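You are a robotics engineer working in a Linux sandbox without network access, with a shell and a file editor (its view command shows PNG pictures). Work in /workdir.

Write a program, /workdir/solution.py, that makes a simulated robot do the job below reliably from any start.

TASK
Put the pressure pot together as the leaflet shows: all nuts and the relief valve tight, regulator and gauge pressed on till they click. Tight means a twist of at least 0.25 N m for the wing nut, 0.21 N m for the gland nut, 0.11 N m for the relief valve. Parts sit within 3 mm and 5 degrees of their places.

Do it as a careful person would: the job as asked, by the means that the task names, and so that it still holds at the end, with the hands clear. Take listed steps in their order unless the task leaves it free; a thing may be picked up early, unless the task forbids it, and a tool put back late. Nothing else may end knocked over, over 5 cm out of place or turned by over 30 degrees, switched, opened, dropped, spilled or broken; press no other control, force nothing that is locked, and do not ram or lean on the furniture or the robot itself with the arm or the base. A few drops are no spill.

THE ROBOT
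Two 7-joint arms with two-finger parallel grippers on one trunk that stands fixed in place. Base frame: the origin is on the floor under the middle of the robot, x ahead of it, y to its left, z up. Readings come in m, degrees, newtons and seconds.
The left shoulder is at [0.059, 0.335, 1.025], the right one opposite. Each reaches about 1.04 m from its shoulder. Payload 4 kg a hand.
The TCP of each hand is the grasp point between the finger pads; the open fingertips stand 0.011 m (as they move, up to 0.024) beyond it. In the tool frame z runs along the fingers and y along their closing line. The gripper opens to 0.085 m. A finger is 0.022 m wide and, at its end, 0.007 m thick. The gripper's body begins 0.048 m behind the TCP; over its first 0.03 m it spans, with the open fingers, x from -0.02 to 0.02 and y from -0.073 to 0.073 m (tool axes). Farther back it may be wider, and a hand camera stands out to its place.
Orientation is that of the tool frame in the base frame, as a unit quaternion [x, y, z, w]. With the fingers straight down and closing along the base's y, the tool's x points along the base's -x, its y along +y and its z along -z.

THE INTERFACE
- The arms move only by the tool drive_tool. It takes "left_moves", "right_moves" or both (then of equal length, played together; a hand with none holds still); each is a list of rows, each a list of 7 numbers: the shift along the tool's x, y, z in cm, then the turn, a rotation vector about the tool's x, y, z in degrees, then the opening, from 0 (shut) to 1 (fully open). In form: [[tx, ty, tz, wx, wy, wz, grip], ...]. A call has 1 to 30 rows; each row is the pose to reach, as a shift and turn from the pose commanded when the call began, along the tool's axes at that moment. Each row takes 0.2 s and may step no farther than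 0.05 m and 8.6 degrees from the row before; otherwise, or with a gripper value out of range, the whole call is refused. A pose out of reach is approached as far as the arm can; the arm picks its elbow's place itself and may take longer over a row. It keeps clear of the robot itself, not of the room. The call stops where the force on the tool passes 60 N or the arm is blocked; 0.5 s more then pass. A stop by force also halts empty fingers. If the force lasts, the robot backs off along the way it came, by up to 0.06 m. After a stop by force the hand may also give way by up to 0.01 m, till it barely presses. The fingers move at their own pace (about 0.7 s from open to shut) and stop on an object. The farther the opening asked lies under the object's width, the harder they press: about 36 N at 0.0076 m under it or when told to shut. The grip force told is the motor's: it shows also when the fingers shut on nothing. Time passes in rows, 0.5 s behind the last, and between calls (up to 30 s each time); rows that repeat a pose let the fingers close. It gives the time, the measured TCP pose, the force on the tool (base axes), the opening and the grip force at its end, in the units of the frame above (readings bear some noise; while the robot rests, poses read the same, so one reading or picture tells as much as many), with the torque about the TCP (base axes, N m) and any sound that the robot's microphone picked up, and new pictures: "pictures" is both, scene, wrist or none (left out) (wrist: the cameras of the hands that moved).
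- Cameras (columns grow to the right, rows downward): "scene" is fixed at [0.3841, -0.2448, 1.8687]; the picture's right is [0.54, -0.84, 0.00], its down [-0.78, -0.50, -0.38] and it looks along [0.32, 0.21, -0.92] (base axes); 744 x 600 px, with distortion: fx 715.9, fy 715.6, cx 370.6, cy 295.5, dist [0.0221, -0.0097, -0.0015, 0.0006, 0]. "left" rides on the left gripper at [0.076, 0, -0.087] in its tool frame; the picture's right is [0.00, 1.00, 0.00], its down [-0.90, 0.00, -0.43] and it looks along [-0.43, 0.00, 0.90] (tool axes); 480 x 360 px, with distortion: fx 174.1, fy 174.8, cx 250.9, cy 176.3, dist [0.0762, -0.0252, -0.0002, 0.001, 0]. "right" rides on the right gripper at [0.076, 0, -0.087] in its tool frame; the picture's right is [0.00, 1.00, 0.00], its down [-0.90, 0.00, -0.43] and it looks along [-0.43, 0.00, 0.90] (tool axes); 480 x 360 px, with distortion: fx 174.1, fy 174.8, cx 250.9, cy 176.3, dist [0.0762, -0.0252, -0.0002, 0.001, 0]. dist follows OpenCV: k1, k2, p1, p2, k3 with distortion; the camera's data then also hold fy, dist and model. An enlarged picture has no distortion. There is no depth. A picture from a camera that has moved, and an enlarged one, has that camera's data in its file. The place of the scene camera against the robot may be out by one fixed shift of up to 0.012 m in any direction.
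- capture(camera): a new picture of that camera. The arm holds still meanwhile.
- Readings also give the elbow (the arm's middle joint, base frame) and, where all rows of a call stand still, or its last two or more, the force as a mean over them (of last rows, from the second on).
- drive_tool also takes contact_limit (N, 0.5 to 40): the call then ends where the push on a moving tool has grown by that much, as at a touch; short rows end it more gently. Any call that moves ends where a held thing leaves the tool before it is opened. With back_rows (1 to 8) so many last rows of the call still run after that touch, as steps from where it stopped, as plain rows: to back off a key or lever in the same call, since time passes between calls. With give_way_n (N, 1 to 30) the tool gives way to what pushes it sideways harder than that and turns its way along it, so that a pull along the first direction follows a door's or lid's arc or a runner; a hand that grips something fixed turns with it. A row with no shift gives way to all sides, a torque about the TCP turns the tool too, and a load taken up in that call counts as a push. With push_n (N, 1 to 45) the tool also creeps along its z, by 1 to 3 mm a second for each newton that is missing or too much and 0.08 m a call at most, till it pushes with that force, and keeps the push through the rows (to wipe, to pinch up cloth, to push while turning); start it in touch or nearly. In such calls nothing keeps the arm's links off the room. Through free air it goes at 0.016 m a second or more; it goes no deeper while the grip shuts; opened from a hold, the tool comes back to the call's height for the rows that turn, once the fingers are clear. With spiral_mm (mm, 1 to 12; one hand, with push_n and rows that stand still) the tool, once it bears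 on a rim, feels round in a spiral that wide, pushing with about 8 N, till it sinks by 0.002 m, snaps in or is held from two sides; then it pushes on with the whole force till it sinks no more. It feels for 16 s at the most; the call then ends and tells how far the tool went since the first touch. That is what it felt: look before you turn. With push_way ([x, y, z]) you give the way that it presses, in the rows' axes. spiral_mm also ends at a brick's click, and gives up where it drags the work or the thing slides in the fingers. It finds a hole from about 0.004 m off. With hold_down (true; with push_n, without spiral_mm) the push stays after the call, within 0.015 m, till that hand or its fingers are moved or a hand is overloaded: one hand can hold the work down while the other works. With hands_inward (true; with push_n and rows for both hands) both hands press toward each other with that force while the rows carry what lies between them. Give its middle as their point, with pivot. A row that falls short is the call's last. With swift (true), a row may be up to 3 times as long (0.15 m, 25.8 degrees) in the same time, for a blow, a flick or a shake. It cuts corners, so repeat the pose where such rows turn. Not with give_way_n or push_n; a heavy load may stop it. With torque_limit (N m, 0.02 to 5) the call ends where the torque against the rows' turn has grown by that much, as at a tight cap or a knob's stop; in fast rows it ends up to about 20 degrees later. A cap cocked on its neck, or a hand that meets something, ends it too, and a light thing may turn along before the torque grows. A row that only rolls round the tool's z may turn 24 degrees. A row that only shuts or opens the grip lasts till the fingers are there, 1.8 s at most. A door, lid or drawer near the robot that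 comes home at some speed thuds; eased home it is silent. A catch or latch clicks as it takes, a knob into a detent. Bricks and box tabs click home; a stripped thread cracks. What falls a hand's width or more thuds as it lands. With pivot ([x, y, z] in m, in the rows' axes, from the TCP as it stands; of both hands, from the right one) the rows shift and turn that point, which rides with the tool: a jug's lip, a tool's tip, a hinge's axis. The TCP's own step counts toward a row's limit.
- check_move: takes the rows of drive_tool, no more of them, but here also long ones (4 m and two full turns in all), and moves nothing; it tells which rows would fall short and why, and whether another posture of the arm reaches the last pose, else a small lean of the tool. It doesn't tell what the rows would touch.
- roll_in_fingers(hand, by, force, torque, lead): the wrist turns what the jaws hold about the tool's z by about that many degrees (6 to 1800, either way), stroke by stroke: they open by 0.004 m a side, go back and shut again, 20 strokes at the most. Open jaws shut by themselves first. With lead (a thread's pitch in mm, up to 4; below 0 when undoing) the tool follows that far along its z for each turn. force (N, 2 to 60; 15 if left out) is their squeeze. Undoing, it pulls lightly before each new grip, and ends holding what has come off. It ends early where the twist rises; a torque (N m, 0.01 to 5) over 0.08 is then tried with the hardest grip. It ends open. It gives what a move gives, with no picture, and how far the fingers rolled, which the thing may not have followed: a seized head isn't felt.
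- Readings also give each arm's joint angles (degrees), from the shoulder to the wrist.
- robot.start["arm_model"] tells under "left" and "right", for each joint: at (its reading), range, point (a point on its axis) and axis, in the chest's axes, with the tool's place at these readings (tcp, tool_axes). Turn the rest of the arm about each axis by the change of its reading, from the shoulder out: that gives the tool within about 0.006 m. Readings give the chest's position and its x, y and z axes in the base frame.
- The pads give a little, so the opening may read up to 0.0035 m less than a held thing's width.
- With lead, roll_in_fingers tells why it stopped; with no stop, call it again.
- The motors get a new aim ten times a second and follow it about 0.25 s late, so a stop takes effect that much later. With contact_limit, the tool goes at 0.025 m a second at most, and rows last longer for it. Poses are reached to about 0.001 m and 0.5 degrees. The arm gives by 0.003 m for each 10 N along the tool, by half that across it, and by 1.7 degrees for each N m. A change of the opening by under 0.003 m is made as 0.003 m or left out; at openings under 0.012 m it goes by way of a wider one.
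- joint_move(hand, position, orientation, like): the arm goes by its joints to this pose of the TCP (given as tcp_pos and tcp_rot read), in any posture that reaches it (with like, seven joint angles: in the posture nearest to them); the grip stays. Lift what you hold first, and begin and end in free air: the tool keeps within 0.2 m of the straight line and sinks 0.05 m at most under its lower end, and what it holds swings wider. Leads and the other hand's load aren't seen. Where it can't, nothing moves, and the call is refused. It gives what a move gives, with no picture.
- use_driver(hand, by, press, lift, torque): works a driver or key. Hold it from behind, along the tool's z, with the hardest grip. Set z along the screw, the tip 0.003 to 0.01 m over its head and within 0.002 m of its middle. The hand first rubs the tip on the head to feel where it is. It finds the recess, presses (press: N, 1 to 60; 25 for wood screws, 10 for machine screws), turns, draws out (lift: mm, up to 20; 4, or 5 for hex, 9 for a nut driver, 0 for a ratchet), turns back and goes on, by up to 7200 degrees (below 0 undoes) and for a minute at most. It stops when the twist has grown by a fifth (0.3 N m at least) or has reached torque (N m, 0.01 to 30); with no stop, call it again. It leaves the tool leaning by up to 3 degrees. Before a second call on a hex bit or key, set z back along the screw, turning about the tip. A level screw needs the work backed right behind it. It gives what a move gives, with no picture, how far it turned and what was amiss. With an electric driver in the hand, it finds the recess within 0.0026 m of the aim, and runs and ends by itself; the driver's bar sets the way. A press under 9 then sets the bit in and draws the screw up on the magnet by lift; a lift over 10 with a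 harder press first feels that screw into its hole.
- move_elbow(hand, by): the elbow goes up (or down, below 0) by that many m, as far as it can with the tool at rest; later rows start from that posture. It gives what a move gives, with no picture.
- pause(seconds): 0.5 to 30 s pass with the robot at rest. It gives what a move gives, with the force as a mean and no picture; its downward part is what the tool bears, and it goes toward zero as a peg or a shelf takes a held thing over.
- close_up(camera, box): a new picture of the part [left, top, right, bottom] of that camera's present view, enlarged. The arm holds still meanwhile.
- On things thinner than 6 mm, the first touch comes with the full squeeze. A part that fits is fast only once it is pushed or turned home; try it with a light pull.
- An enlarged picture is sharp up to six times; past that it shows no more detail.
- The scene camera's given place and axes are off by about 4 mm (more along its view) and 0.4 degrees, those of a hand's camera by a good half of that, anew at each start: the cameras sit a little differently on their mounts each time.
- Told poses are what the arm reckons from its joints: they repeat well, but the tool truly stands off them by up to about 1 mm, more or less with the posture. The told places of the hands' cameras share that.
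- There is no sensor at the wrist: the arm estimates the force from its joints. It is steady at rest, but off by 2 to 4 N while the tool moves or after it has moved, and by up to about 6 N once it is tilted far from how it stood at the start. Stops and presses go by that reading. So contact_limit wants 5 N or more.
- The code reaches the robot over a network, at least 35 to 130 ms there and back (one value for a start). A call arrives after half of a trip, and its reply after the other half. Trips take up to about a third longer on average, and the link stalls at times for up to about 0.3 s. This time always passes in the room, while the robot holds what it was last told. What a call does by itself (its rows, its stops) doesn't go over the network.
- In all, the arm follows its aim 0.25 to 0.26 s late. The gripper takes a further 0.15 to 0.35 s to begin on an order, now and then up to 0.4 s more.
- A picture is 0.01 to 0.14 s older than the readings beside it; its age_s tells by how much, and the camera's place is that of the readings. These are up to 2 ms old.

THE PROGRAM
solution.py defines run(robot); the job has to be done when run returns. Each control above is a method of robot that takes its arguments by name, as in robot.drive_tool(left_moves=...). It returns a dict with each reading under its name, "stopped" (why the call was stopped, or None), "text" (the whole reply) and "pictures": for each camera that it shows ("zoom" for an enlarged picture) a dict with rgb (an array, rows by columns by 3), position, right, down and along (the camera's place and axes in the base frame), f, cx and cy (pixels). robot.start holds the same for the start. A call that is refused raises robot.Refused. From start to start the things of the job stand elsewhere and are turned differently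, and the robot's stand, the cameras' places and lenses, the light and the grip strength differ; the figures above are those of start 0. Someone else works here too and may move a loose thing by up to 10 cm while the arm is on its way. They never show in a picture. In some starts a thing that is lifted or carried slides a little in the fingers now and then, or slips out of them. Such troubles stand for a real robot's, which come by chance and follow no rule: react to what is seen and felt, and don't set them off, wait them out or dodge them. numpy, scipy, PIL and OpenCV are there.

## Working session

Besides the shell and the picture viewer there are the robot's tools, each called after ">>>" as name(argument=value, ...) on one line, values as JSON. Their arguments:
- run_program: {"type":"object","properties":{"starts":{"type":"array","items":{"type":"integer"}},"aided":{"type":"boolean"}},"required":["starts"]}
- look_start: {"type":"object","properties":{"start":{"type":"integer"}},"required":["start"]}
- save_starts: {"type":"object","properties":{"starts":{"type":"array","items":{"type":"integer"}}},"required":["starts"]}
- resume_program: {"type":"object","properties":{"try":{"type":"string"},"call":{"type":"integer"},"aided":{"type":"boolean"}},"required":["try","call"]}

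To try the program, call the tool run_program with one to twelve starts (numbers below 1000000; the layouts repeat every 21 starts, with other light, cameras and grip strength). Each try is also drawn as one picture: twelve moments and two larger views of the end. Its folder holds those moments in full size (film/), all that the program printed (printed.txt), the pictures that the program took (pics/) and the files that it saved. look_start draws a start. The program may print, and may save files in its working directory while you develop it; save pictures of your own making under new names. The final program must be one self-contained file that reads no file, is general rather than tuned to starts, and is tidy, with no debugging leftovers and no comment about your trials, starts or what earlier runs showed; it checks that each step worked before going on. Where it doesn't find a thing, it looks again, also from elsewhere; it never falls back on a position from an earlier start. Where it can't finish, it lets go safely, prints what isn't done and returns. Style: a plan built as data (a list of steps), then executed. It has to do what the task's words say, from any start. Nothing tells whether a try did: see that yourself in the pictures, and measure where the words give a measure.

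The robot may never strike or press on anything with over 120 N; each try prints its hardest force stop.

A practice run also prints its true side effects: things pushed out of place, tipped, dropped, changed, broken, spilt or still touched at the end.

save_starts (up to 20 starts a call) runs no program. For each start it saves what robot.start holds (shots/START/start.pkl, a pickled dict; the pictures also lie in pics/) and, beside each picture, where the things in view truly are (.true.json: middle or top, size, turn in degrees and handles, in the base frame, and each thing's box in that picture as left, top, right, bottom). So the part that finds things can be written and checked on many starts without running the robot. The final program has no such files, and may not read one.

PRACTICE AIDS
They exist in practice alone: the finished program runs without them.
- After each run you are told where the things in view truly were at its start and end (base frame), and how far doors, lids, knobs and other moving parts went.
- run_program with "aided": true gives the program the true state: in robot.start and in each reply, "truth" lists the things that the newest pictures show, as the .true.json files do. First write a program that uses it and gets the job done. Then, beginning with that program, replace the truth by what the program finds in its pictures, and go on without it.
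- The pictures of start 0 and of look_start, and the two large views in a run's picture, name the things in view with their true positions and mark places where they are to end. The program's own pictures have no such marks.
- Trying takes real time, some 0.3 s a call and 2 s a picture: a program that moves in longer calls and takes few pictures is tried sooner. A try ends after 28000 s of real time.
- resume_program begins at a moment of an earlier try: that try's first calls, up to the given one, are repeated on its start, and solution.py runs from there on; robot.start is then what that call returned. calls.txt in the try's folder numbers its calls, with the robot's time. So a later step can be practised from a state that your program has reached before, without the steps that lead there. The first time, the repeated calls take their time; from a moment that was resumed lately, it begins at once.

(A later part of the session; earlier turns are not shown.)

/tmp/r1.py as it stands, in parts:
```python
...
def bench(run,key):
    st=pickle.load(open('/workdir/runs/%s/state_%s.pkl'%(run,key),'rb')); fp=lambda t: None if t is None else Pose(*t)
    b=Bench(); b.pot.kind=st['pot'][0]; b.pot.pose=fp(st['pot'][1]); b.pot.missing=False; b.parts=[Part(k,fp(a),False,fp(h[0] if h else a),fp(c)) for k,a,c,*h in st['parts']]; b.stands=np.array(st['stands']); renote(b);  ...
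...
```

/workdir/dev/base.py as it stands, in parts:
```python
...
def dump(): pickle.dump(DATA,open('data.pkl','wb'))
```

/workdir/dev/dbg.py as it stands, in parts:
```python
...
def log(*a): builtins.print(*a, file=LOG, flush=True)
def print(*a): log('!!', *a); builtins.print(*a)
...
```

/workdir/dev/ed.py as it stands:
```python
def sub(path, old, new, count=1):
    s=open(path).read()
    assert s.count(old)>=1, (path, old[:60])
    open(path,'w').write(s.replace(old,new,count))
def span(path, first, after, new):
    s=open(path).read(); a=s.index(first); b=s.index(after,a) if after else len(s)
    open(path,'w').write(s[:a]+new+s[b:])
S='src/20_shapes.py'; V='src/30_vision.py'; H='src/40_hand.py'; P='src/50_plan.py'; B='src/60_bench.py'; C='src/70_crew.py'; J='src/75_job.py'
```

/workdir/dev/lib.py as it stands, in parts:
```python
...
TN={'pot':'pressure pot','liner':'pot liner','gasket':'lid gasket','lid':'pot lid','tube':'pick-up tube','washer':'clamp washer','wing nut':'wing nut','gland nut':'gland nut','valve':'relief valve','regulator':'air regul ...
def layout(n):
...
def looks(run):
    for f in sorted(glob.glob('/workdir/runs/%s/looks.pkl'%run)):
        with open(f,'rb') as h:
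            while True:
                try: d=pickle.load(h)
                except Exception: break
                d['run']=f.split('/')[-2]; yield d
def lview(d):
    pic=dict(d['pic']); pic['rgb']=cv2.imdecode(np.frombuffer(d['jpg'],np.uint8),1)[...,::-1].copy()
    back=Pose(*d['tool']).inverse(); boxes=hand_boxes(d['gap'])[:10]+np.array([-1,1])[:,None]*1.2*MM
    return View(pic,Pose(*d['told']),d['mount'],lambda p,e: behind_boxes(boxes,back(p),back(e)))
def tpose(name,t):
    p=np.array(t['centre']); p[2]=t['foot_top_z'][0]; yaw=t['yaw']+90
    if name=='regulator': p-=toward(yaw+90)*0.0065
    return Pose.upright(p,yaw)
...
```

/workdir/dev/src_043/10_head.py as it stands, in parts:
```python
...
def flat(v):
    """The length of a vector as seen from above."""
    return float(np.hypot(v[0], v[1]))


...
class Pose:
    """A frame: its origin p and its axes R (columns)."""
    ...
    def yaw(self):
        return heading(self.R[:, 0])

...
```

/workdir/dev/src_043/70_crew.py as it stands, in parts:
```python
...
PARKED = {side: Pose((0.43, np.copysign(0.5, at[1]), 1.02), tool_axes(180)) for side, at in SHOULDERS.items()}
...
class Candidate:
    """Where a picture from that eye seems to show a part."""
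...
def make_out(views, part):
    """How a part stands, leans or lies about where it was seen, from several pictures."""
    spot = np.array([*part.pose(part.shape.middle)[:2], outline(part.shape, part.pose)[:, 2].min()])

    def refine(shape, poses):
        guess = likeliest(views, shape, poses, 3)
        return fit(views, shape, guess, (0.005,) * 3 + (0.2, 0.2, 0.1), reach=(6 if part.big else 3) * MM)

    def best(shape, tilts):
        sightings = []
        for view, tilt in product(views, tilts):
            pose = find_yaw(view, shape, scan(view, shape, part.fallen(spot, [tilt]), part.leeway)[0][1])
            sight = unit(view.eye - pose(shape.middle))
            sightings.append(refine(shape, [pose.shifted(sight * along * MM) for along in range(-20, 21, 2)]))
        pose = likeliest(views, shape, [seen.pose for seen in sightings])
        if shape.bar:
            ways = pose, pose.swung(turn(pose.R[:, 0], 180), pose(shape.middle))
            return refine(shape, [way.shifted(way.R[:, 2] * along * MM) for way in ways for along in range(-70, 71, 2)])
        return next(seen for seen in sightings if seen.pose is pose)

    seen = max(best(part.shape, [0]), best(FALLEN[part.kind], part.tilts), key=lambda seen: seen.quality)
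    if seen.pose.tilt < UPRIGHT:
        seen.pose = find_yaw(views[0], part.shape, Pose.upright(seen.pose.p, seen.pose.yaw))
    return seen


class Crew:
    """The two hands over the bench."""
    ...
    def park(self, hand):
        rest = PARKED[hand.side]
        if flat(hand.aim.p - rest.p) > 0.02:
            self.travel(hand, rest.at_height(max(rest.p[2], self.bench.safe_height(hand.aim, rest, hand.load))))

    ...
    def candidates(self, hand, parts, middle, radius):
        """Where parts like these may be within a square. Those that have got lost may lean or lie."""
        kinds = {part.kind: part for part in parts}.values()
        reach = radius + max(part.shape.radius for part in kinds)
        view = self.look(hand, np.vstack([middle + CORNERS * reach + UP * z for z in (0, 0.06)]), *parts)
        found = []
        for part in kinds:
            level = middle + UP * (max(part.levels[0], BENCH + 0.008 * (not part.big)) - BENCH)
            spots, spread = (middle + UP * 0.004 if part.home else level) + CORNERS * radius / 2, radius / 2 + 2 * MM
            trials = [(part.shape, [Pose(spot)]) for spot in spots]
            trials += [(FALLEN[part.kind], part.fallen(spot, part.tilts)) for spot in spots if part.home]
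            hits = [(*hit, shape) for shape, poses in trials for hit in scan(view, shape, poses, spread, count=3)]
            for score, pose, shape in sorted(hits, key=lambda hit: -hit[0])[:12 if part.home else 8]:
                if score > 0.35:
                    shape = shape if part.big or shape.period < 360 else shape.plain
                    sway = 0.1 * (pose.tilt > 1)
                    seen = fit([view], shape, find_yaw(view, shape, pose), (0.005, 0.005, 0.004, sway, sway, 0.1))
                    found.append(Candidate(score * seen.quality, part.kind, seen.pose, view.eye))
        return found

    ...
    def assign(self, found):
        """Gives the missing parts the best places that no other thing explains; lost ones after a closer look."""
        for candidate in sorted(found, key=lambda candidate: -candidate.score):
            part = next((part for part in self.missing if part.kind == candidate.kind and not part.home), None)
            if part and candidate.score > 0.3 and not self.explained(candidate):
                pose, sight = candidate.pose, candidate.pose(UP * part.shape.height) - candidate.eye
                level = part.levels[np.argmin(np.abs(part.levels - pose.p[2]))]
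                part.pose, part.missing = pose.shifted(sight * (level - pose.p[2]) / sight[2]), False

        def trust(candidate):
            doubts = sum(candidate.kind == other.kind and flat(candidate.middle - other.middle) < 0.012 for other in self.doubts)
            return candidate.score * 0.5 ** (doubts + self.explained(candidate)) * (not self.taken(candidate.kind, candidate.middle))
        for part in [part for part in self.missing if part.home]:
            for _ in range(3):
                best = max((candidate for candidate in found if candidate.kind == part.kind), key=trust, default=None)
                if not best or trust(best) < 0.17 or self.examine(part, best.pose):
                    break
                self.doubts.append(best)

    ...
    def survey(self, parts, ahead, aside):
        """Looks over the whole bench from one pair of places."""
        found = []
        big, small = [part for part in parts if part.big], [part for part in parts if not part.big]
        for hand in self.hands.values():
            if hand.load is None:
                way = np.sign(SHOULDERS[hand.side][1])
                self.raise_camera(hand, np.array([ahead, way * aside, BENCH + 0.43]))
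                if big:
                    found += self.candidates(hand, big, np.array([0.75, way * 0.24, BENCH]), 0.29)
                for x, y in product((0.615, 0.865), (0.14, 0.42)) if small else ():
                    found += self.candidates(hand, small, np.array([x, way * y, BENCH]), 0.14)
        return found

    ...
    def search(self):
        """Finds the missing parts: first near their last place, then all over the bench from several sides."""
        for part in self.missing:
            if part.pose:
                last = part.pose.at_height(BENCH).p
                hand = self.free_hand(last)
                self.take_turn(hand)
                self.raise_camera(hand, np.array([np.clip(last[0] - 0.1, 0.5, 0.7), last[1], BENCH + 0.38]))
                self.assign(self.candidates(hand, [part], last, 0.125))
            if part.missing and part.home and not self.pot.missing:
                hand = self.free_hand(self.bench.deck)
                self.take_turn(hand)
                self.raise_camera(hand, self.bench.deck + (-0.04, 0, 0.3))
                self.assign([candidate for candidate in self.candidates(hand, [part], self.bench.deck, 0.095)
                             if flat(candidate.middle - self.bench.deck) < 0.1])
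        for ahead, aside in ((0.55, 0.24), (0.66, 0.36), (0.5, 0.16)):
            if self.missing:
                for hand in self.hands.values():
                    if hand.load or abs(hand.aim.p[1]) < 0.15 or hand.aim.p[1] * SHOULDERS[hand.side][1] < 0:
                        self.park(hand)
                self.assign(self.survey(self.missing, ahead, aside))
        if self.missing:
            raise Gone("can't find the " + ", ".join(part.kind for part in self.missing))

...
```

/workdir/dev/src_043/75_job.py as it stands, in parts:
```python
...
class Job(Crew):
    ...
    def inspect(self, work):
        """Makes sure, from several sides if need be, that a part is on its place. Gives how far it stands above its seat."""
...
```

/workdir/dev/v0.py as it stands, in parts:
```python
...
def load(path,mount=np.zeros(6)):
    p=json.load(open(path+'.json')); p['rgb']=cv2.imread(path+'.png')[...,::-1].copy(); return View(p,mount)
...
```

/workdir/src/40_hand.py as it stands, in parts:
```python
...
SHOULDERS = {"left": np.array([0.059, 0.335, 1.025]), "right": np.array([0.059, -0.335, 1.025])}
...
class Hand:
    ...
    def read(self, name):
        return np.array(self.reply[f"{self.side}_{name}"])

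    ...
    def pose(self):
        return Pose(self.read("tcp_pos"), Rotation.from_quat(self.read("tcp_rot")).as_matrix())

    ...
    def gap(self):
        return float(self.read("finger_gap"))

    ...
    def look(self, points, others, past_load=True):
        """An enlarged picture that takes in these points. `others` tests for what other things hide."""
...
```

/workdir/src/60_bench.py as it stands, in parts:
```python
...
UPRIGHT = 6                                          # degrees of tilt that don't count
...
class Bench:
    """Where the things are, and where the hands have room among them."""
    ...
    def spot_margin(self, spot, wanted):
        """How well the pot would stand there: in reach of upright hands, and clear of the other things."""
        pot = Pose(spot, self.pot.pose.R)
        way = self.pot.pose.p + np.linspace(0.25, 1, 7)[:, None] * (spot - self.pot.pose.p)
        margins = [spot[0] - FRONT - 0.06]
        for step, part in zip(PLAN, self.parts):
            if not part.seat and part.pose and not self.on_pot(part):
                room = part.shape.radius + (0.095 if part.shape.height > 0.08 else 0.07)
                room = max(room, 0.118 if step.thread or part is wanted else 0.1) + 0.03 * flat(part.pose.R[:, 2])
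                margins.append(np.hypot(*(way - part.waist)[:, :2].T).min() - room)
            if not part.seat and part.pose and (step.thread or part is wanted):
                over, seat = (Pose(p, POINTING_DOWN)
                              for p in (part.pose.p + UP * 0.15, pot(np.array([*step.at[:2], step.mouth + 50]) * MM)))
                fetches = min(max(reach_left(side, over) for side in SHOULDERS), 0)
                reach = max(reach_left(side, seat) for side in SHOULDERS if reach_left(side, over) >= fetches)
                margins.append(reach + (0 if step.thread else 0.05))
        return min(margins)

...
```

```bash
cd /workdir; cat > /tmp/st.py <<'E'
import re,glob,numpy as np,collections
T=collections.defaultdict(list);F=collections.defaultdict(list)
for f in sorted(glob.glob('runs/0[2-4]*/log.txt')):
    seen=set()
    for l in open(f):
        m=re.match(r'\s+assign ([a-z ]+?) ((?:\d|\|).*)',l)
        if not m or m[1] in seen: continue
        seen.add(m[1]); a,b=m[2].split('| next')
        for s,x,y in re.findall(r'(\d\.\d\d) TRUE([-+][\d.]+)([-+][\d.]+)',a):
            (T if abs(float(x))+abs(float(y))<25 else F)[m[1]].append((float(s),f[5:17]))
        n=re.findall(r'(\d\.\d\d) \((\S+) (\S+)\)',b)
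        if n: F[m[1]].append((float(n[0][0]),f[5:17],n[0][1],n[0][2]))
for k in T:
    t=sorted(T[k]); f=sorted(F[k],reverse=True)
    print(k,len(t),'true',np.percentile([a[0] for a in t],[0,2,10,50]).round(2),'false',[(a[0],)+a[2:] for a in f[:7]])
E
python3 /tmp/st.py; grep -n "^!!" -B8 -A3 runs/044_start179/log.txt | cut -c1-170 | head -120
```

```text
pot 97 true [0.53 0.6  0.67 0.77] false [(0.12, '857', '-241'), (0.11, '796', '-237')]
liner 93 true [0.3  0.32 0.43 0.7 ] false [(0.47, '726', '-351'), (0.45, '733', '-356'), (0.45, '742', '-363'), (0.45, '722', '-367'), (0.45, '722', '-358'), (0.45, '734', '-359'), (0.45, '758', '-355')]
gasket 97 true [0.81 0.85 0.87 0.91] false [(0.18, '789', '-199'), (0.15, '803', '-209'), (0.14, '838', '-198')]
lid 97 true [0.73 0.75 0.79 0.86] false [(0.21, '974', '21'), (0.2, '964', '11'), (0.2, '974', '21'), (0.2, '972', '14'), (0.19, '983', '-182'), (0.19, '982', '-182'), (0.18, '975', '-185')]
washer 290 true [0.72 0.73 0.75 0.81] false [(0.74,), (0.73, '580', '-184'), (0.72, '563', '305'), (0.71, '582', '312'), (0.71, '597', '315'), (0.7, '579', '305'), (0.7, '580', '308')]
wing nut 288 true [0.74 0.79 0.84 0.9 ] false [(0.87, '540', '518'), (0.86, '606', '532'), (0.85, '540', '519'), (0.84, '534', '518'), (0.83, '607', '518'), (0.83, '591', '375'), (0.83, '584', '442')]
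tube 94 true [0.49 0.52 0.56 0.62] false [(0.59, '570', '380'), (0.58, '604', '435'), (0.57, '598', '387'), (0.46, '573', '-193'), (0.45, '574', '-266'), (0.44, '573', '-265'), (0.41, '576', '-264')]
gland nut 97 true [0.37 0.47 0.77 0.82] false [(0.29, '941', '-188'), (0.23, '955', '69'), (0.22, '950', '-183'), (0.21, '950', '-183'), (0.21, '948', '-184'), (0.17, '939', '74'), (0.17, '937', '80')]
valve 96 true [0.41 0.46 0.51 0.64] false [(0.62, '579', '311'), (0.4, '953', '170'), (0.38, '950', '175'), (0.37, '946', '174'), (0.37, '948', '179'), (0.37, '950', '175'), (0.31, '953', '-159')]
gauge 97 true [0.45 0.46 0.59 0.81] false [(0.33, '927', '-193'), (0.31, '942', '-85'), (0.3, '936', '-188'), (0.3, '939', '-171'), (0.29, '940', '-25'), (0.28, '939', '-118'), (0.27, '934', '-188')]
regulator 97 true [0.7  0.71 0.74 0.82] false [(0.3, '938', '-88'), (0.3, '938', '119'), (0.29, '937', '-28'), (0.28, '937', '118'), (0.28, '939', '148'), (0.27, '941', '120'), (0.27, '933', '151')]
closed pot 7 true [0.79 0.79 0.79 0.79] false [(0.81, '588', '34'), (0.75, '602', '47')]
68-  #70 t133 r n1  (716.9 -249.8 839.8) yaw119.7 ln0.6 F 1 3 3 Mz 0.12 gap3.1/32 q10,59,49,-63 
69-  tries 0.87 0.87 0.87
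70-  fit15 check_load liner (767.8 -221.0 740.3) yaw -0.0 tilt 0.1 q0.87 d-1.9-1.3-0.0 TRUE-0.8+0.0-0.3 y-0 t0
71-  #73 t135 r n2  (717.2 -249.5 853.9) yaw119.7 ln0.2 F -0 1 -0 Mz -0.09 gap2.8/32 q10,58,47,-64 
72-> line_up right liner
73-> carry right 
74-  #74 t136 r n2  (716.6 -250.5 888.9) yaw119.7 ln0.3 F 1 1 -1 Mz 0.02 gap2.8/32 q10,57,44,-64 
75-  #75 t139 r n13  (703.3 -223.1 888.5) yaw-159.2 ln0.4 F 1 0 0 Mz -0.05 gap0.0/28 q7,56,46,9 stopped in row 13 (right hand): the held thing left the tool; the commande
76:!! trouble: the liner slipped out of the fingers
77-> recover
78-> search
79-  #76 t140 r n1  (702.8 -222.9 910.5) yaw-159.3 ln0.4 F 0 1 0 Mz 0.03 gap0.0/28 q7,55,44,9 
--
88-  fit16 make_out liner (713.1 -203.3 744.8) yaw -0.0 tilt 0.0 q0.93 d+0.0+0.0+0.0 TRUE+2.9+1.3-6.8 y+0 t4
89-> pick liner
90-  #90 t178 r n15  (712.6 -263.6 887.0) yaw-179.9 ln0.4 F 1 3 1 Mz 0.20 gap27.2/0 q6,56,46,-5 
91-  scan 0.45
92-  fit17 locate liner (719.6 -203.4 742.8) yaw -0.0 tilt 0.0 q0.57 d+8.5-1.1-2.1 TRUE-3.6+1.4-4.8 y+0 t4
93-  #93 t180 r n1  (719.2 -263.4 870.0) yaw179.8 ln0.2 F 0 2 0 Mz 0.21 gap27.2/0 q6,58,45,-6 
94-  scan 0.14
95-  fit18 locate liner (719.9 -203.4 742.7) yaw -0.0 tilt 0.0 q0.49 d+3.4-5.1-0.1 TRUE-3.9+1.4-4.7 y+0 t4
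96:!! trouble: the liner isn't where it was
97-> recover
98-> search
99-  #96 t182 r n1  (719.6 -263.8 886.6) yaw179.8 ln0.2 F -0 2 1 Mz -0.07 gap27.2/0 q6,57,43,-6 
--
108-  fit19 make_out liner (712.8 -203.1 744.8) yaw -0.0 tilt 0.0 q0.93 d+0.0+0.0+0.0 TRUE+3.2+1.1-6.8 y+0 t4
109-> pick liner
110-  #110 t221 r n10  (670.8 -160.8 888.0) yaw-135.1 ln0.0 F 1 1 1 Mz 0.06 gap27.2/0 q13,52,54,27 
111-  scan 0.44
112-  fit20 locate liner (718.3 -203.6 741.9) yaw -0.0 tilt 0.0 q0.52 d+2.5+4.5-2.8 TRUE-2.3+1.6-3.9 y+0 t4
113-  #113 t223 r n1  (676.0 -161.7 870.7) yaw-135.1 ln0.0 F -1 1 0 Mz -0.03 gap27.2/0 q13,54,54,27 
114-  scan 0.61
115-  fit21 locate liner (718.5 -202.9 742.3) yaw -0.0 tilt 0.0 q0.39 d+3.2+4.8+0.3 TRUE-2.5+0.9-4.3 y+0 t4
116:!! trouble: the liner isn't where it was
117-> recover
118-> search
119-  #116 t225 r n1  (675.9 -160.7 887.5) yaw-135.0 ln0.0 F -2 2 0 Mz 0.08 gap27.2/0 q13,53,52,27 
--
196-  #193 t332 r n1  (622.8 -56.4 934.0) yaw53.1 ln2.2 F 0 1 1 Mz 0.10 gap3.6/32 q37,53,48,-140 
197-  #194 t334 r n5 con=7 (623.4 -56.4 927.9) yaw53.1 ln2.2 F 1 1 1 Mz 0.07 gap3.6/32 q37,53,49,-140 STOP-force row 2 
198-  #195 t335 r n1  (622.9 -57.0 936.4) yaw53.1 ln2.2 F 2 1 -1 Mz -0.07 gap3.6/32 q37,53,48,-140 
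199-  tries 0.77
200-  fit38 check_load liner (573.8 -18.3 846.7) yaw 143.3 tilt 0.5 q0.77 d-0.3+0.3+0.0 TRUE+2.2-3.7+0.3 y+0 t2
201-  #198 t336 r n1  (625.8 -54.2 944.1) yaw53.1 ln1.8 F 0 2 -0 Mz -0.10 gap3.6/32 q37,53,47,-141 
202-  #199 t337 r n1  (625.9 -53.9 934.0) yaw53.1 ln1.8 F -0 2 1 Mz -0.01 gap3.6/32 q37,53,48,-140 
203-  #200 t341 r n5 con=7 (624.3 -52.5 867.7) yaw53.5 ln2.1 F -2 2 3 Mz 0.14 gap3.6/32 q38,56,55,-138 STOP-force row 5 
204:!! trouble: the liner doesn't go on
205-> recover
206-> put_back right
207-  #201 t343 r n5  (624.9 -53.9 982.4) yaw53.0 ln1.6 F -0 4 -0 Mz 0.02 gap3.6/33 q36,52,41,-142 
```

```bash
cd /workdir; python3 - <<'E'
exec(open('dev/ed.py').read())
sub(C,'''        """Gives the missing parts the best places that no other thing explains; lost ones after a closer look."""
        for candidate in sorted(found, key=lambda candidate: -candidate.score):
''','''        """Gives the missing parts the best places that no other thing explains; lost ones after a closer look.
        Washers and wing nuts come last, since the top of a taller part may look like one."""
        for candidate in sorted(found, key=lambda candidate: (candidate.kind in ("washer", "wing nut"), -candidate.score)):
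''')
sub(C,'''        for ahead, aside in ((0.55, 0.24), (0.66, 0.36), (0.5, 0.16)):
            if self.missing:
                for hand in self.hands.values():
                    if hand.load or abs(hand.aim.p[1]) < 0.15 or hand.aim.p[1] * SHOULDERS[hand.side][1] < 0:
                        self.park(hand)
                self.assign(self.survey(self.missing, ahead, aside))
''','''        found = []
        for ahead, aside in ((0.55, 0.24), (0.66, 0.36), (0.5, 0.16)):
            if self.missing:
                for part in self.bench.parts:        # till all have been found once, one may be taken for another
                    part.missing = part.missing or not part.home
                found += self.survey(self.missing, ahead, aside)
                self.assign(found)
''')
sub(C,'''        big, small = [part for part in parts if part.big], [part for part in parts if not part.big]
        for hand in self.hands.values():
''','''        big, small = [part for part in parts if part.big], [part for part in parts if not part.big]
        for hand in self.hands.values():
            if hand.load or hand.aim.p[1] * np.sign(SHOULDERS[hand.side][1]) < 0.15:
                self.park(hand)
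        for hand in self.hands.values():
''')
sub(C,"    if seen.pose.tilt < UPRIGHT:\n","    if seen.pose.tilt < (2 if part.big else UPRIGHT):\n")
sub(B,'''                margins.append(np.hypot(*(way - part.waist)[:, :2].T).min() - room)
''','''                now, *passing = np.hypot(*(way - part.waist)[:, :2].T)
                margins += [passing[-1] - room, min(passing) - min(room, now - 0.02)]
''')
sub(B,"np.linspace(0.25, 1, 7)[:, None]","np.linspace(0, 1, 9)[:, None]")
E
grep -l "assign wing nut.*next \['0.8" runs/0[2-4]*/log.txt | head -20; grep -h "assign liner 0.[34]" runs/0[3-4]*/log.txt | cut -c1-100 | head -20
cat > /tmp/sv.py <<'E'
exec(open('/workdir/dev/lib.py').read())
class FH:
    def __init__(s,side): s.side=side; s.load=None; s.aim=PARKED[side]
for run in sys.argv[1:]:
    L=[]
    for d in looks(run):
        if 'survey' not in d['who']: break
        L.append(d)
    c=Crew.__new__(Crew); c.hands={s:FH(s) for s in SHOULDERS}; c.bench=Bench(); c.pot=c.bench.pot; c.doubts=[]
    c.park=c.raise_camera=lambda *a: None; it=iter(L); c.look=lambda *a: lview(next(it))
    f='/tmp/sv_%s.pkl'%run
    try: found=[Candidate(a,b,Pose(p,R),e) for a,b,p,R,e in pickle.load(open(f,'rb'))]
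    except Exception: found=c.survey(c.missing,0,0); pickle.dump([(x.score,x.kind,x.pose.p,x.pose.R,x.eye) for x in found],open(f,'wb'))
    c.assign(found); lay=layout(int(run.split('start')[1]))
    T={}
    for d in L[:10]:
        for k,v in d['truth'].items(): T.setdefault(k,[]).extend(v)
    print(run,[(p.kind,'missing' if p.missing else round(1000*min(flat(tpose(p.kind,t).p-p.pose.p) for t in T[TN[p.kind]]))) for p in [c.pot]+c.bench.parts if p.missing or min(flat(tpose(p.kind,t).p-p.pose.p) for t in T[TN[p.kind]])>0.007],flush=True)
E
```

```text
runs/027_start100/log.txt
runs/027_start109/log.txt
runs/027_start111/log.txt
runs/028_start100/log.txt
runs/028_start105/log.txt
runs/028_start109/log.txt
runs/028_start111/log.txt
runs/031_start114/log.txt
runs/031_start116/log.txt
runs/031_start117/log.txt
runs/031_start118/log.txt
runs/032_start123/log.txt
runs/032_start124/log.txt
runs/032_start125/log.txt
runs/032_start129/log.txt
runs/032_start130/log.txt
  assign liner 0.36 TRUE-9.7+0.2+0.0 y-0 t0 | next ['0.35 (760 -358)']
  assign liner 0.40 TRUE+54.6+182.0+0.0 y-0 t0 | next ['0.39 (782 -179)']
  assign liner 0.32 TRUE+42.1+208.5+0.0 y-0 t0 | next []
  assign liner 0.33 TRUE+39.3+214.4+0.0 y-0 t0 | next []
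  assign liner 0.32 TRUE+38.3+215.8+0.0 y-0 t0 | next []
  assign liner 0.39 TRUE-0.3+1.2+0.0 y-0 t0 | next ['0.39 (726 -364)']
  assign liner 0.43 TRUE+4.0-4.4+0.0 y-0 t0 | next ['0.18 (756 -370)']
  assign liner 0.45 TRUE-6.1-3.0+0.0 y-0 t0 | next ['0.23 (729 -360)']
  assign liner 0.43 TRUE+1.6-2.6+0.0 y-0 t0 | next ['0.22 (721 -362)']
  assign liner 0.48 TRUE+3.6-3.7+0.0 y+0 t0 | next ['0.25 (753 -351)']
```

```bash
cd /workdir; grep "assign liner" runs/0[34]*/log.txt | awk '{ if ($4<0.6) print }' | cut -c1-120; export OMP_NUM_THREADS=1 OPENBLAS_NUM_THREADS=1; (python3 /tmp/sv.py 044_start171 044_start168 044_start174 044_start177 032_start123 032_start124 > /tmp/o1 2>&1 &  python3 /tmp/sv.py 044_start178 044_start179 032_start125 032_start129 032_start130 031_start114 > /tmp/o2 2>&1; wait); cat /tmp/o1 /tmp/o2; grep -h -B4 "^!! trouble: the liner isn't" runs/044_start17[478]/log.txt | cut -c1-150
```

```text
runs/031_start114/log.txt:  assign liner 0.57 TRUE+4.5+0.1+0.0 y-0 t0 | next ['0.44 (725 -363)']
runs/031_start117/log.txt:  assign liner 0.59 TRUE-1.2+0.8+0.0 y-0 t0 | next ['0.39 (719 -362)']
runs/032_start124/log.txt:  assign liner 0.55 TRUE-1.6+3.1+0.0 y+0 t0 | next ['0.40 (753 -358)']
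runs/032_start128/log.txt:  assign liner 0.36 TRUE-9.7+0.2+0.0 y-0 t0 | next ['0.35 (760 -358)']
runs/032_start129/log.txt:  assign liner 0.40 TRUE+54.6+182.0+0.0 y-0 t0 | next ['0.39 (782 -179)']
runs/032_start129/log.txt:  assign liner 0.32 TRUE+42.1+208.5+0.0 y-0 t0 | next []
runs/032_start129/log.txt:  assign liner 0.33 TRUE+39.3+214.4+0.0 y-0 t0 | next []
runs/032_start129/log.txt:  assign liner 0.32 TRUE+38.3+215.8+0.0 y-0 t0 | next []
runs/032_start129/log.txt:  assign liner 0.39 TRUE-0.3+1.2+0.0 y-0 t0 | next ['0.39 (726 -364)']
runs/032_start130/log.txt:  assign liner 0.50 TRUE-5.9+0.4+0.0 y+0 t0 | next ['0.39 (746 -372)']
runs/035_start135/log.txt:  assign liner 0.58 TRUE+1.1+2.5+0.0 y-0 t0 | next ['0.27 (726 -365)']
runs/035_start138/log.txt:  assign liner 0.58 TRUE+2.4-0.8+0.0 y-0 t0 | next ['0.27 (719 -360)']
runs/036_start135/log.txt:  assign liner 0.55 TRUE+0.4+2.5+0.0 y-0 t0 | next ['0.26 (726 -365)']
runs/038_start147/log.txt:  assign liner 0.43 TRUE+4.0-4.4+0.0 y-0 t0 | next ['0.18 (756 -370)']
runs/038_start149/log.txt:  assign liner 0.58 TRUE-5.4+2.7+0.0 y-0 t0 | next ['0.22 (759 -360)']
runs/038_start150/log.txt:  assign liner 0.45 TRUE-6.1-3.0+0.0 y-0 t0 | next ['0.23 (729 -360)']
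runs/038_start154/log.txt:  assign liner 0.43 TRUE+1.6-2.6+0.0 y-0 t0 | next ['0.22 (721 -362)']
runs/038_start156/log.txt:  assign liner 0.54 TRUE+0.5-3.0+0.0 y-0 t0 | next ['0.25 (728 -362)']
runs/043_start166/log.txt:  assign liner 0.48 TRUE+3.6-3.7+0.0 y+0 t0 | next ['0.25 (753 -351)']
runs/044_start171/log.txt:  assign liner 0.56 TRUE+1.6-4.5+0.0 y-0 t0 | next ['0.26 (728 -360)']
runs/044_start177/log.txt:  assign liner 0.58 TRUE-5.3-4.1+0.0 y-0 t0 | next ['0.25 (729 -360)']
044_start171 []
044_start168 []
044_start174 []
044_start177 [('gasket', 7)]
032_start123 []
032_start124 []
044_start178 []
044_start179 []
032_start125 []
032_start129 []
032_start130 []
031_start114 []
  #63 t124 l n19  (429.6 500.7 1020.2) yaw-180.0 ln0.2 F -1 -0 1 Mz 0.18 gap85.2/0 q-26,15,94,25 
  #64 t127 r n13  (713.2 -249.8 883.9) yaw135.0 ln0.3 F 0 -1 1 Mz 0.14 gap26.8/0 q8,56,45,-51 
  scan 0.08
  fit11 locate liner (769.7 -192.8 740.0) yaw -0.0 tilt 0.0 q0.08 d+0.2-0.4+0.0 TRUE-41.7+75.8-0.0 y+0 t0
!! trouble: the liner isn't where it was
--
  #62 t126 l n19  (430.3 500.5 1019.6) yaw-179.8 ln0.4 F -0 -2 -0 Mz -0.24 gap85.1/0 q-22,15,94,26 
  #63 t130 r n15  (793.3 -160.3 883.7) yaw-165.2 ln19.7 F -0 1 -1 Mz 0.01 gap26.9/0 q8,56,50,-4 
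  scan 0.09
  fit11 locate liner (827.2 -203.3 741.1) yaw -0.0 tilt 0.0 q0.11 d-0.1-0.5+1.1 TRUE+4.8+74.3-1.1 y-0 t0
!! trouble: the liner isn't where it was
--
  #63 t124 r n10  (716.1 -261.4 910.4) yaw134.9 ln0.2 F 1 0 -1 Mz 0.06 gap27.6/0 q3,56,42,-54 
  #64 t125 r n1  (715.9 -260.9 883.0) yaw134.9 ln0.1 F 1 -0 0 Mz -0.06 gap27.6/0 q3,57,45,-54 
  scan 0.14
  fit11 locate liner (765.3 -232.3 739.8) yaw -0.0 tilt 0.0 q0.12 d-0.2+0.1-0.2 TRUE+53.7+5.3+0.2 y-0 t0
!! trouble: the liner isn't where it was
```

```bash
cd /workdir; sed -n '/^> tighten wing nut/,/^> inspect/p' runs/044_start170/log.txt | tail -12 | cut -c1-150;  sed -n '/^> tighten gland nut/,/^> inspect/p' runs/044_start170/log.txt | tail -8 | cut -c1-150; sed -n '/^> tighten valve/,/^> inspect/p' runs/044_start170/log.txt | tail -8 | cut -c1-150
```

```text
  #542 t1008 r n1  (491.4 -59.3 881.7) yaw-51.0 ln0.1 F 1 -1 1 Mz -0.19 gap16.8/37 q5,45,86,69 
  #543 t1008 r n2  (491.4 -59.3 881.6) yaw-65.7 ln0.1 F -0 -2 2 Mz -0.07 gap16.4/37 q7,44,87,56 
  #546 t1011 r n2  (491.5 -59.6 881.6) yaw-80.6 ln0.2 F -0 -1 2 Mz 0.00 gap16.4/37 q9,43,86,44 
  #549 t1014 r n2  (491.2 -59.0 881.7) yaw-95.7 ln0.3 F 1 1 2 Mz -0.02 gap16.8/38 q11,42,87,31 
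  #552 t1016 r n2  (491.1 -59.3 881.6) yaw-110.4 ln0.1 F 2 -1 2 Mz 0.12 gap16.8/36 q12,41,87,18 
  #555 t1019 r n2  (491.1 -59.2 881.6) yaw-125.0 ln0.1 F 1 -3 3 Mz 0.29 gap16.8/37 q14,40,87,6 
  #558 t1021 r n2  (489.9 -57.3 881.5) yaw-139.8 ln0.4 F -3 0 1 Mz 0.40 gap17.2/37 q17,39,87,-7 
  follows q0.86/0.61 turn 2.2 d+0.4-0.8 TRUE-0.1-0.0+0.4 y+0 t0
  #561 t1024 r n2  (490.4 -57.2 881.5) yaw-155.0 ln0.5 F -2 3 3 Mz 0.30 gap17.2/36 q19,38,87,-20 
  follows q0.85/0.24 turn 6.3 d+4.3-5.4 TRUE+0.0+0.6+0.3 y-1 t0
  #564 t1028 r n1  (490.5 -57.4 881.5) yaw-155.3 ln0.6 F -1 0 2 Mz -0.09 gap46.0/0 q19,38,87,-20 
> inspect wing nut
  #675 t1202 l n3  (561.7 -14.4 898.1) yaw128.6 ln0.4 F -1 -1 -0 Mz 0.63 gap30.0/37 q28,48,61,10 
  #678 t1205 l n3  (561.6 -14.7 897.9) yaw107.9 ln0.4 F -2 1 2 Mz 0.13 gap30.8/37 q26,49,61,28 
  #681 t1208 l n3  (561.3 -14.2 897.9) yaw88.2 ln0.2 F -1 0 1 Mz 0.43 gap30.8/37 q24,50,61,46 
  #684 t1211 l n3  (560.9 -14.7 897.8) yaw68.2 ln0.3 F -2 -0 2 Mz 0.51 gap30.0/37 q22,50,61,64 
  #687 t1214 l n3  (561.6 -14.4 897.8) yaw48.3 ln0.2 F 1 0 2 Mz 0.37 gap30.4/37 q20,52,61,82 
  follows q0.89/0.45 turn 17.6 d+0.8+0.5 TRUE-0.3+1.7+0.3 y+0 t0
  #690 t1217 l n1  (561.1 -14.7 896.8) yaw47.6 ln0.2 F 0 1 1 Mz 0.07 gap38.4/0 q20,52,61,83 
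> inspect gland nut
  #847 t1465 l n4  (529.5 19.5 892.0) yaw120.0 ln0.3 F 1 0 1 Mz 0.26 gap19.6/37 q23,44,73,16 
  #850 t1468 l n4  (529.9 19.7 892.0) yaw89.6 ln0.3 F 1 0 2 Mz 0.06 gap20.0/37 q19,45,74,42 
  #853 t1471 l n1  (529.6 19.4 891.8) yaw89.6 ln0.2 F -1 0 -0 Mz -0.04 gap25.6/0 q20,45,74,42 
  #854 t1474 l n12  (528.7 18.0 891.3) yaw179.3 ln0.2 F 0 0 1 Mz 0.04 gap25.6/0 q31,42,74,-35 
  #855 t1475 l n1  (529.2 19.0 891.6) yaw179.4 ln0.1 F -0 0 0 Mz -0.04 gap20.0/37 q31,42,74,-35 
  #856 t1477 l n4  (528.9 19.5 891.8) yaw149.6 ln0.3 F 0 0 1 Mz 0.11 gap19.6/37 q27,43,74,-9 
  #859 t1480 l n1  (528.9 19.5 891.8) yaw149.6 ln0.4 F 0 -0 1 Mz -0.01 gap26.4/0 q27,43,74,-9 
> inspect valve
```

```bash
cd /workdir; cat > /tmp/tq.py <<'E'
import re,glob,sys,numpy as np
for f in sorted(glob.glob('runs/%s_*/log.txt'%sys.argv[1])):
    txt=open(f).read(); out=[]
    for m in re.finditer(r'> tighten ([a-z ]+?) *\n(.*?)> inspect',txt,re.S):
        rows=re.findall(r' n(\d+) (\S*) ?\(.*?Mz (\S+) gap([\d.]+)/(\d+)',m[2])
        tw=[(float(z),float(g),int(F)) for n,o,z,g,F in rows if int(n)>1 and int(F)>10]
        if not tw: out.append(m[1][:5]+' ?'); continue
        M=np.array([t[0] for t in tw]); k=8 if m[1]=='valve' else 2
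        how='F' if re.findall(r'follows q(\S+)/(\S+) turn (\S+)',m[2]) and float(re.findall(r'follows q(\S+)/(\S+) turn (\S+)',m[2])[-1][2])>2.5 else 'g' if m[1]=='wing nut' else 's'
        out.append('%s %.2f(%.2f)%s'%(m[1][:1],M[-k:].mean(),np.median(M[:10]),how))
    print(f[5:17],'grip',tw[-1][2] if out else '',' '.join(out))
E
python3 /tmp/tq.py 044; python3 /tmp/tq.py 035
```

```text
044_start168 grip 32 w 0.33(-0.01)F w 0.55(-0.04)F w 0.57(0.10)F g 0.46(0.06)F v 0.17(-0.07)s
044_start169 grip 38 w 0.47(0.01)F w 0.28(0.00)F w 0.56(0.04)F g 0.18(0.11)F v 0.24(0.08)s
044_start170 grip 37 w 0.38(-0.13)F w 0.51(-0.14)F w 0.35(-0.11)F g 0.44(0.07)F v 0.19(0.05)s
044_start171 grip  
044_start172 grip 31 w 0.52(0.06)F w 0.62(0.07)F w 0.59(0.07)F g 0.27(0.09)s v 0.22(0.06)s
044_start173 grip 31 w 0.76(0.10)g w 0.51(0.12)F w 0.58(0.10)F g 0.16(-0.01)s v 0.19(0.01)s
044_start174 grip 28 w 0.56(0.16)F w 0.53(0.17)F w 0.70(0.10)F g 0.28(0.08)s v 0.24(0.07)s
044_start175 grip 37 w 0.57(-0.03)F w 0.48(0.08)F w 0.56(0.07)F g 0.17(-0.01)F v 0.18(-0.06)s
044_start176 grip 38 w 0.54(0.02)F w 0.48(0.08)F w 0.49(-0.04)F g 0.20(-0.15)F v 0.04(-0.10)s
044_start177 grip 38 w 0.44(0.05)F w 0.40(0.04)F w 0.60(0.09)F g 0.04(-0.27)F v -0.05(-0.28)s
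044_start178 grip 44 w 0.46(-0.01)F w 0.40(0.07)F w 0.57(-0.01)F g 0.47(0.06)F v 0.15(-0.06)s
044_start179 grip 37 w 0.57(0.02)F w 0.30(0.00)F w 0.61(0.06)F g 0.14(-0.03)s v 0.12(-0.01)s
035_start134 grip 43 w 0.60(0.02)F w 0.40(0.03)F w 0.55(0.01)F g 0.34(-0.11)F v 0.05(-0.14)s
035_start135 grip 42 w 0.35(-0.07)F w 0.33(-0.03)F w 0.43(-0.03)F g 0.45(-0.05)F v 0.15(-0.02)s
035_start136 grip  
035_start137 grip 36 w 0.48(-0.07)F w 0.22(-0.03)F w 0.59(-0.07)F g 0.26(0.03)s v 0.17(0.04)s
035_start138 grip 35 w 0.71(0.07)F w 0.39(0.04)F w 0.57(0.06)F g 0.14(0.01)s v 0.12(-0.09)s
035_start139 grip 43 w 0.30(0.04)F w 0.62(0.06)F w 0.61(0.08)F g 0.81(0.34)F v 0.50(0.30)s
035_start140 grip 30 w 0.40(0.11)F w 0.53(0.12)F w 0.60(0.07)g g 0.12(-0.06)F v 0.07(-0.13)s
035_start141 grip  
035_start142 grip 33 w 0.33(0.00)F w 0.35(-0.01)F w 0.58(-0.03)F g 0.30(0.15)s v 0.28(0.12)s
035_start143 grip 42 w 0.66(0.18)F w 0.69(0.09)F w 0.70(0.17)F g 0.45(0.03)F v 0.22(0.04)s
035_start144 grip 38 w 0.48(-0.01)F w 0.41(-0.06)F w 0.69(-0.05)F g 0.29(-0.08)F v 0.11(-0.06)s
035_start145 grip  
```

```bash
cd /workdir; cat > /tmp/tq2.py <<'E'
import re,glob,sys,numpy as np
for r in sys.argv[2:]:
  for f in sorted(glob.glob('runs/%s/log.txt'%r)):
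    txt=open(f).read()
    for m in re.finditer(r'> tighten (%s) *\n(.*?)> inspect(.*?)(===|> grip)'%sys.argv[1],txt,re.S):
        rows=re.findall(r' n(\d+) (\S*) ?\(.*?Mz (\S+) gap([\d.]+)/(\d+)',m[2])
        print(f[5:17],' '.join(('%s%d'%('*' if int(n)>6 else '',round(100*float(z)))) if int(F)>10 and int(n)>1 else ('[%d]'%round(100*float(z)) if int(F)<10 and int(n)==1 else '') for n,o,z,g,F in rows).replace('  ',' '),'|',re.findall(r'turn (\S+)',m[2]),re.findall(r'sight_seated.*?\) (yaw.*?) TRUE',m[3]))
E
python3 /tmp/tq2.py "gland nut" '044_*' 035_start138 035_start142 035_start137; python3 /tmp/tq2.py "valve" '044_start17[3469]'
```

```text
044_start168 *6 [12]  *10 [0]  *18 [12]  *5 [5]  *12 [10]  *22 2 3 -8 -3 -1 [11]  -1 41 18 25 59 34 [13] | ['5.3'] ['yaw 115.8 tilt 0.3 q0.82 d-0.1-0.0-0.1']
044_start169 *14 [16]  *6 [11]  *16 [12]  *7 [11]  *15 [15]  *-6 9 14 6 13 24 [10]  52 22 58 13 34 40 5 38 48 [4]  12 29 56 11 44 58 -3 32 58 [20]  2 40 55 8 29 [2] | ['11.5'] ['yaw -6.2 tilt 0.3 q0.82 d-0.1-0.0-0.3']
044_start170 *8 [6]  *11 [9]  *0 [4]  *2 [4]  *-2 [13]  *11 13 5 18 6 12 [4]  16 38 27 33 63 13 43 51 37 [7] | ['17.6'] ['yaw -15.2 tilt 0.3 q0.81 d-0.1+0.0+0.0']
044_start172 *14 [17]  *6 [17]  *6 [7]  *16 [14]  *9 [11]  *-6 14 -6 10 9 4 [-1]  35 50 41 36 9 21 43 13 30 [7]  50 11 40 41 2 36 56 4 28 [9]  55 17 32 52 12 36 40 13 [2] | [] ['yaw 106.3 tilt 0.3 q0.79 d-0.1-0.1+0.2']
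044_start173 *1 [2]  *8 [9]  *-12 [-12]  *-4 [-4]  *3 [3]  *-4 -1 0 11 -8 -2 [-12]  14 20 41 13 21 41 18 22 13 [-3]  8 41 35 17 28 16 23 38 2 [2]  9 38 -1 18 36 7 9 23 [-9] | [] ['yaw 17.6 tilt 0.3 q0.81 d-0.0-0.0+0.3']
044_start174 *17 [5]  *13 [25]  *8 [18]  *10 [3]  *5 [4]  *3 3 10 -8 8 7 [-12]  29 -4 22 50 -12 31 46 8 28 [-8]  42 -1 24 32 10 12 28 11 18 [-3]  32 3 29 58 -5 30 46 9 [-3] | [] ['yaw 97.1 tilt 0.2 q0.77 d+0.0-0.0-0.2']
044_start175 *-5 [-3]  *-1 [-1]  *2 [3]  *0 [-5]  *3 [-2]  *0 -10 5 -12 -1 12 [4]  18 16 [-7] | ['6.4'] ['yaw 3.3 tilt 0.4 q0.89 d+0.0-0.1+0.6']
044_start176 *-1 [0]  *-2 [-5]  *-16 [-23]  *-23 [-21]  *-17 [-19]  *-16 -3 -15 -22 -11 -16 [-23]  16 26 3 36 [-13] | ['8.8'] ['yaw 107.9 tilt 0.7 q0.88 d+0.0-0.2+0.2']
044_start177 *-25 [-28]  *-27 [-13]  *-27 [-21]  *-20 [-14]  *-36 [-35]  *-26 -22 -33 -32 -34 -21 [-16]  26 -6 5 -9 16 [-33] | ['16.3'] ['yaw 80.0 tilt 0.3 q0.84 d+0.0-0.0+0.1']
044_start178 *6 [4]  *12 [10]  *5 [6]  *-6 [-8]  *31 [25]  *-2 -4 14 2 9 11 [-5]  25 54 41 [9] | ['15.6'] ['yaw 102.1 tilt 0.4 q0.92 d+0.0-0.1+0.2']
044_start179 *1 [-1]  *5 [7]  *-8 [-13]  *-14 [4]  *-6 [-9]  *-6 -1 5 3 -8 0 [-2]  31 21 29 -13 20 40 -3 8 37 [-12]  -2 9 53 -16 23 36 8 18 41 [1]  5 35 40 5 36 32 7 21 [-16] | ['1.6'] ['yaw 10.5 tilt 0.2 q0.79 d+0.1-0.0+0.1']
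035_start138 *-3 [1]  *2 [-4]  *-14 [-31]  *0 [-4]  *-5 [-12]  *3 3 3 -12 1 2 [-2]  44 2 28 12 5 42 -6 14 19 [-13]  -1 8 23 -11 20 46 -8 27 28 [-12]  -22 17 42 2 8 27 -7 35 [18] | [] ['yaw 21.8 tilt 0.5 q0.84 d-0.1-0.1+0.4']
035_start142 *27 [16]  *-4 [-3]  *18 [16]  *18 [15]  *7 [4]  *16 13 10 8 17 22 [10]  39 26 28 39 0 31 34 4 22 [-4]  61 13 34 56 -3 23 50 24 22 [8]  55 11 27 46 10 36 46 14 [21] | [] ['yaw 94.9 tilt 0.6 q0.85 d-0.0-0.1+0.4']
035_start137 *1 [2]  *3 [-5]  *-11 [-8]  *3 [4]  *1 [1]  *14 13 6 2 11 11 [14]  32 22 53 9 35 54 15 37 44 [-2]  2 24 48 8 27 47 -6 43 57 [12]  22 21 33 13 26 47 17 34 [-2] | [] ['yaw 13.8 tilt 0.6 q0.83 d-0.1-0.0+0.6']
044_start173 *-5 [-2]  *1 [1]  *3 [3]  *10 [9]  *-3 [-5]  *-5 [-2]  *7 [7]  *2 [2]  *-5 [-4]  *8 [6]  *1 [6]  *3 [5]  *0 [3]  *1 [1]  *4 [8]  -10 -5 19 [15]  15 18 7 [0]  17 10 3 [-2]  12 22 27 [6]  19 30 15 [1]  14 21 9 [-1]  15 [-9] | [] ['yaw 2.3 tilt 0.8 q0.61 d-0.1+0.1+1.2']
044_start174 *-11 [8]  *-6 [1]  *-9 [-9]  *3 [16]  *11 [8]  *14 [14]  *-1 [-2]  *17 [17]  *11 [2]  *12 [9]  *-6 [-12]  *10 [12]  *12 [-7]  *7 [10]  *24 [12]  3 -5 10 [-5]  25 18 20 [5]  36 15 25 [2]  9 3 24 [6]  26 20 37 [6]  37 0 22 [3]  23 [-5] | [] ['yaw 51.8 tilt 0.6 q0.54 d+0.0+0.1+0.9']
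044_start176 *-11 [-10]  *-9 [-9]  *-8 [-8]  *-12 [-12]  *-18 [-21]  *-27 [-26]  *-9 [-9]  *-9 [-8]  *-9 [-11]  *-22 [-23]  *-10 [-12]  *4 [4]  *-4 [-5]  *-10 [-10]  *-5 [-3]  -4 -29 13 [-6]  2 11 9 [-4]  -11 12 0 [-6]  -1 3 19 [9]  -1 6 7 [-9]  -17 -8 26 [11]  1 [-6] | [] ['yaw 62.6 tilt 0.6 q0.55 d-0.1-0.0+1.0']
044_start179 *-2 [-4]  *-1 [-2]  *-9 [-10]  *0 [-11]  *-15 [-14]  *8 [-7]  *8 [-7]  *-11 [2]  *9 [10]  *1 [0]  *-3 [-6]  *1 [0]  *-7 [-6]  *2 [-11]  *-8 [-8]  -14 -4 22 [-3]  32 4 21 [6]  29 21 10 [1]  31 1 16 [9]  8 11 18 [0]  21 -2 7 [8]  16 [-6] | [] ['yaw 9.9 tilt 1.0 q0.57 d-0.1+0.0+0.7']
```

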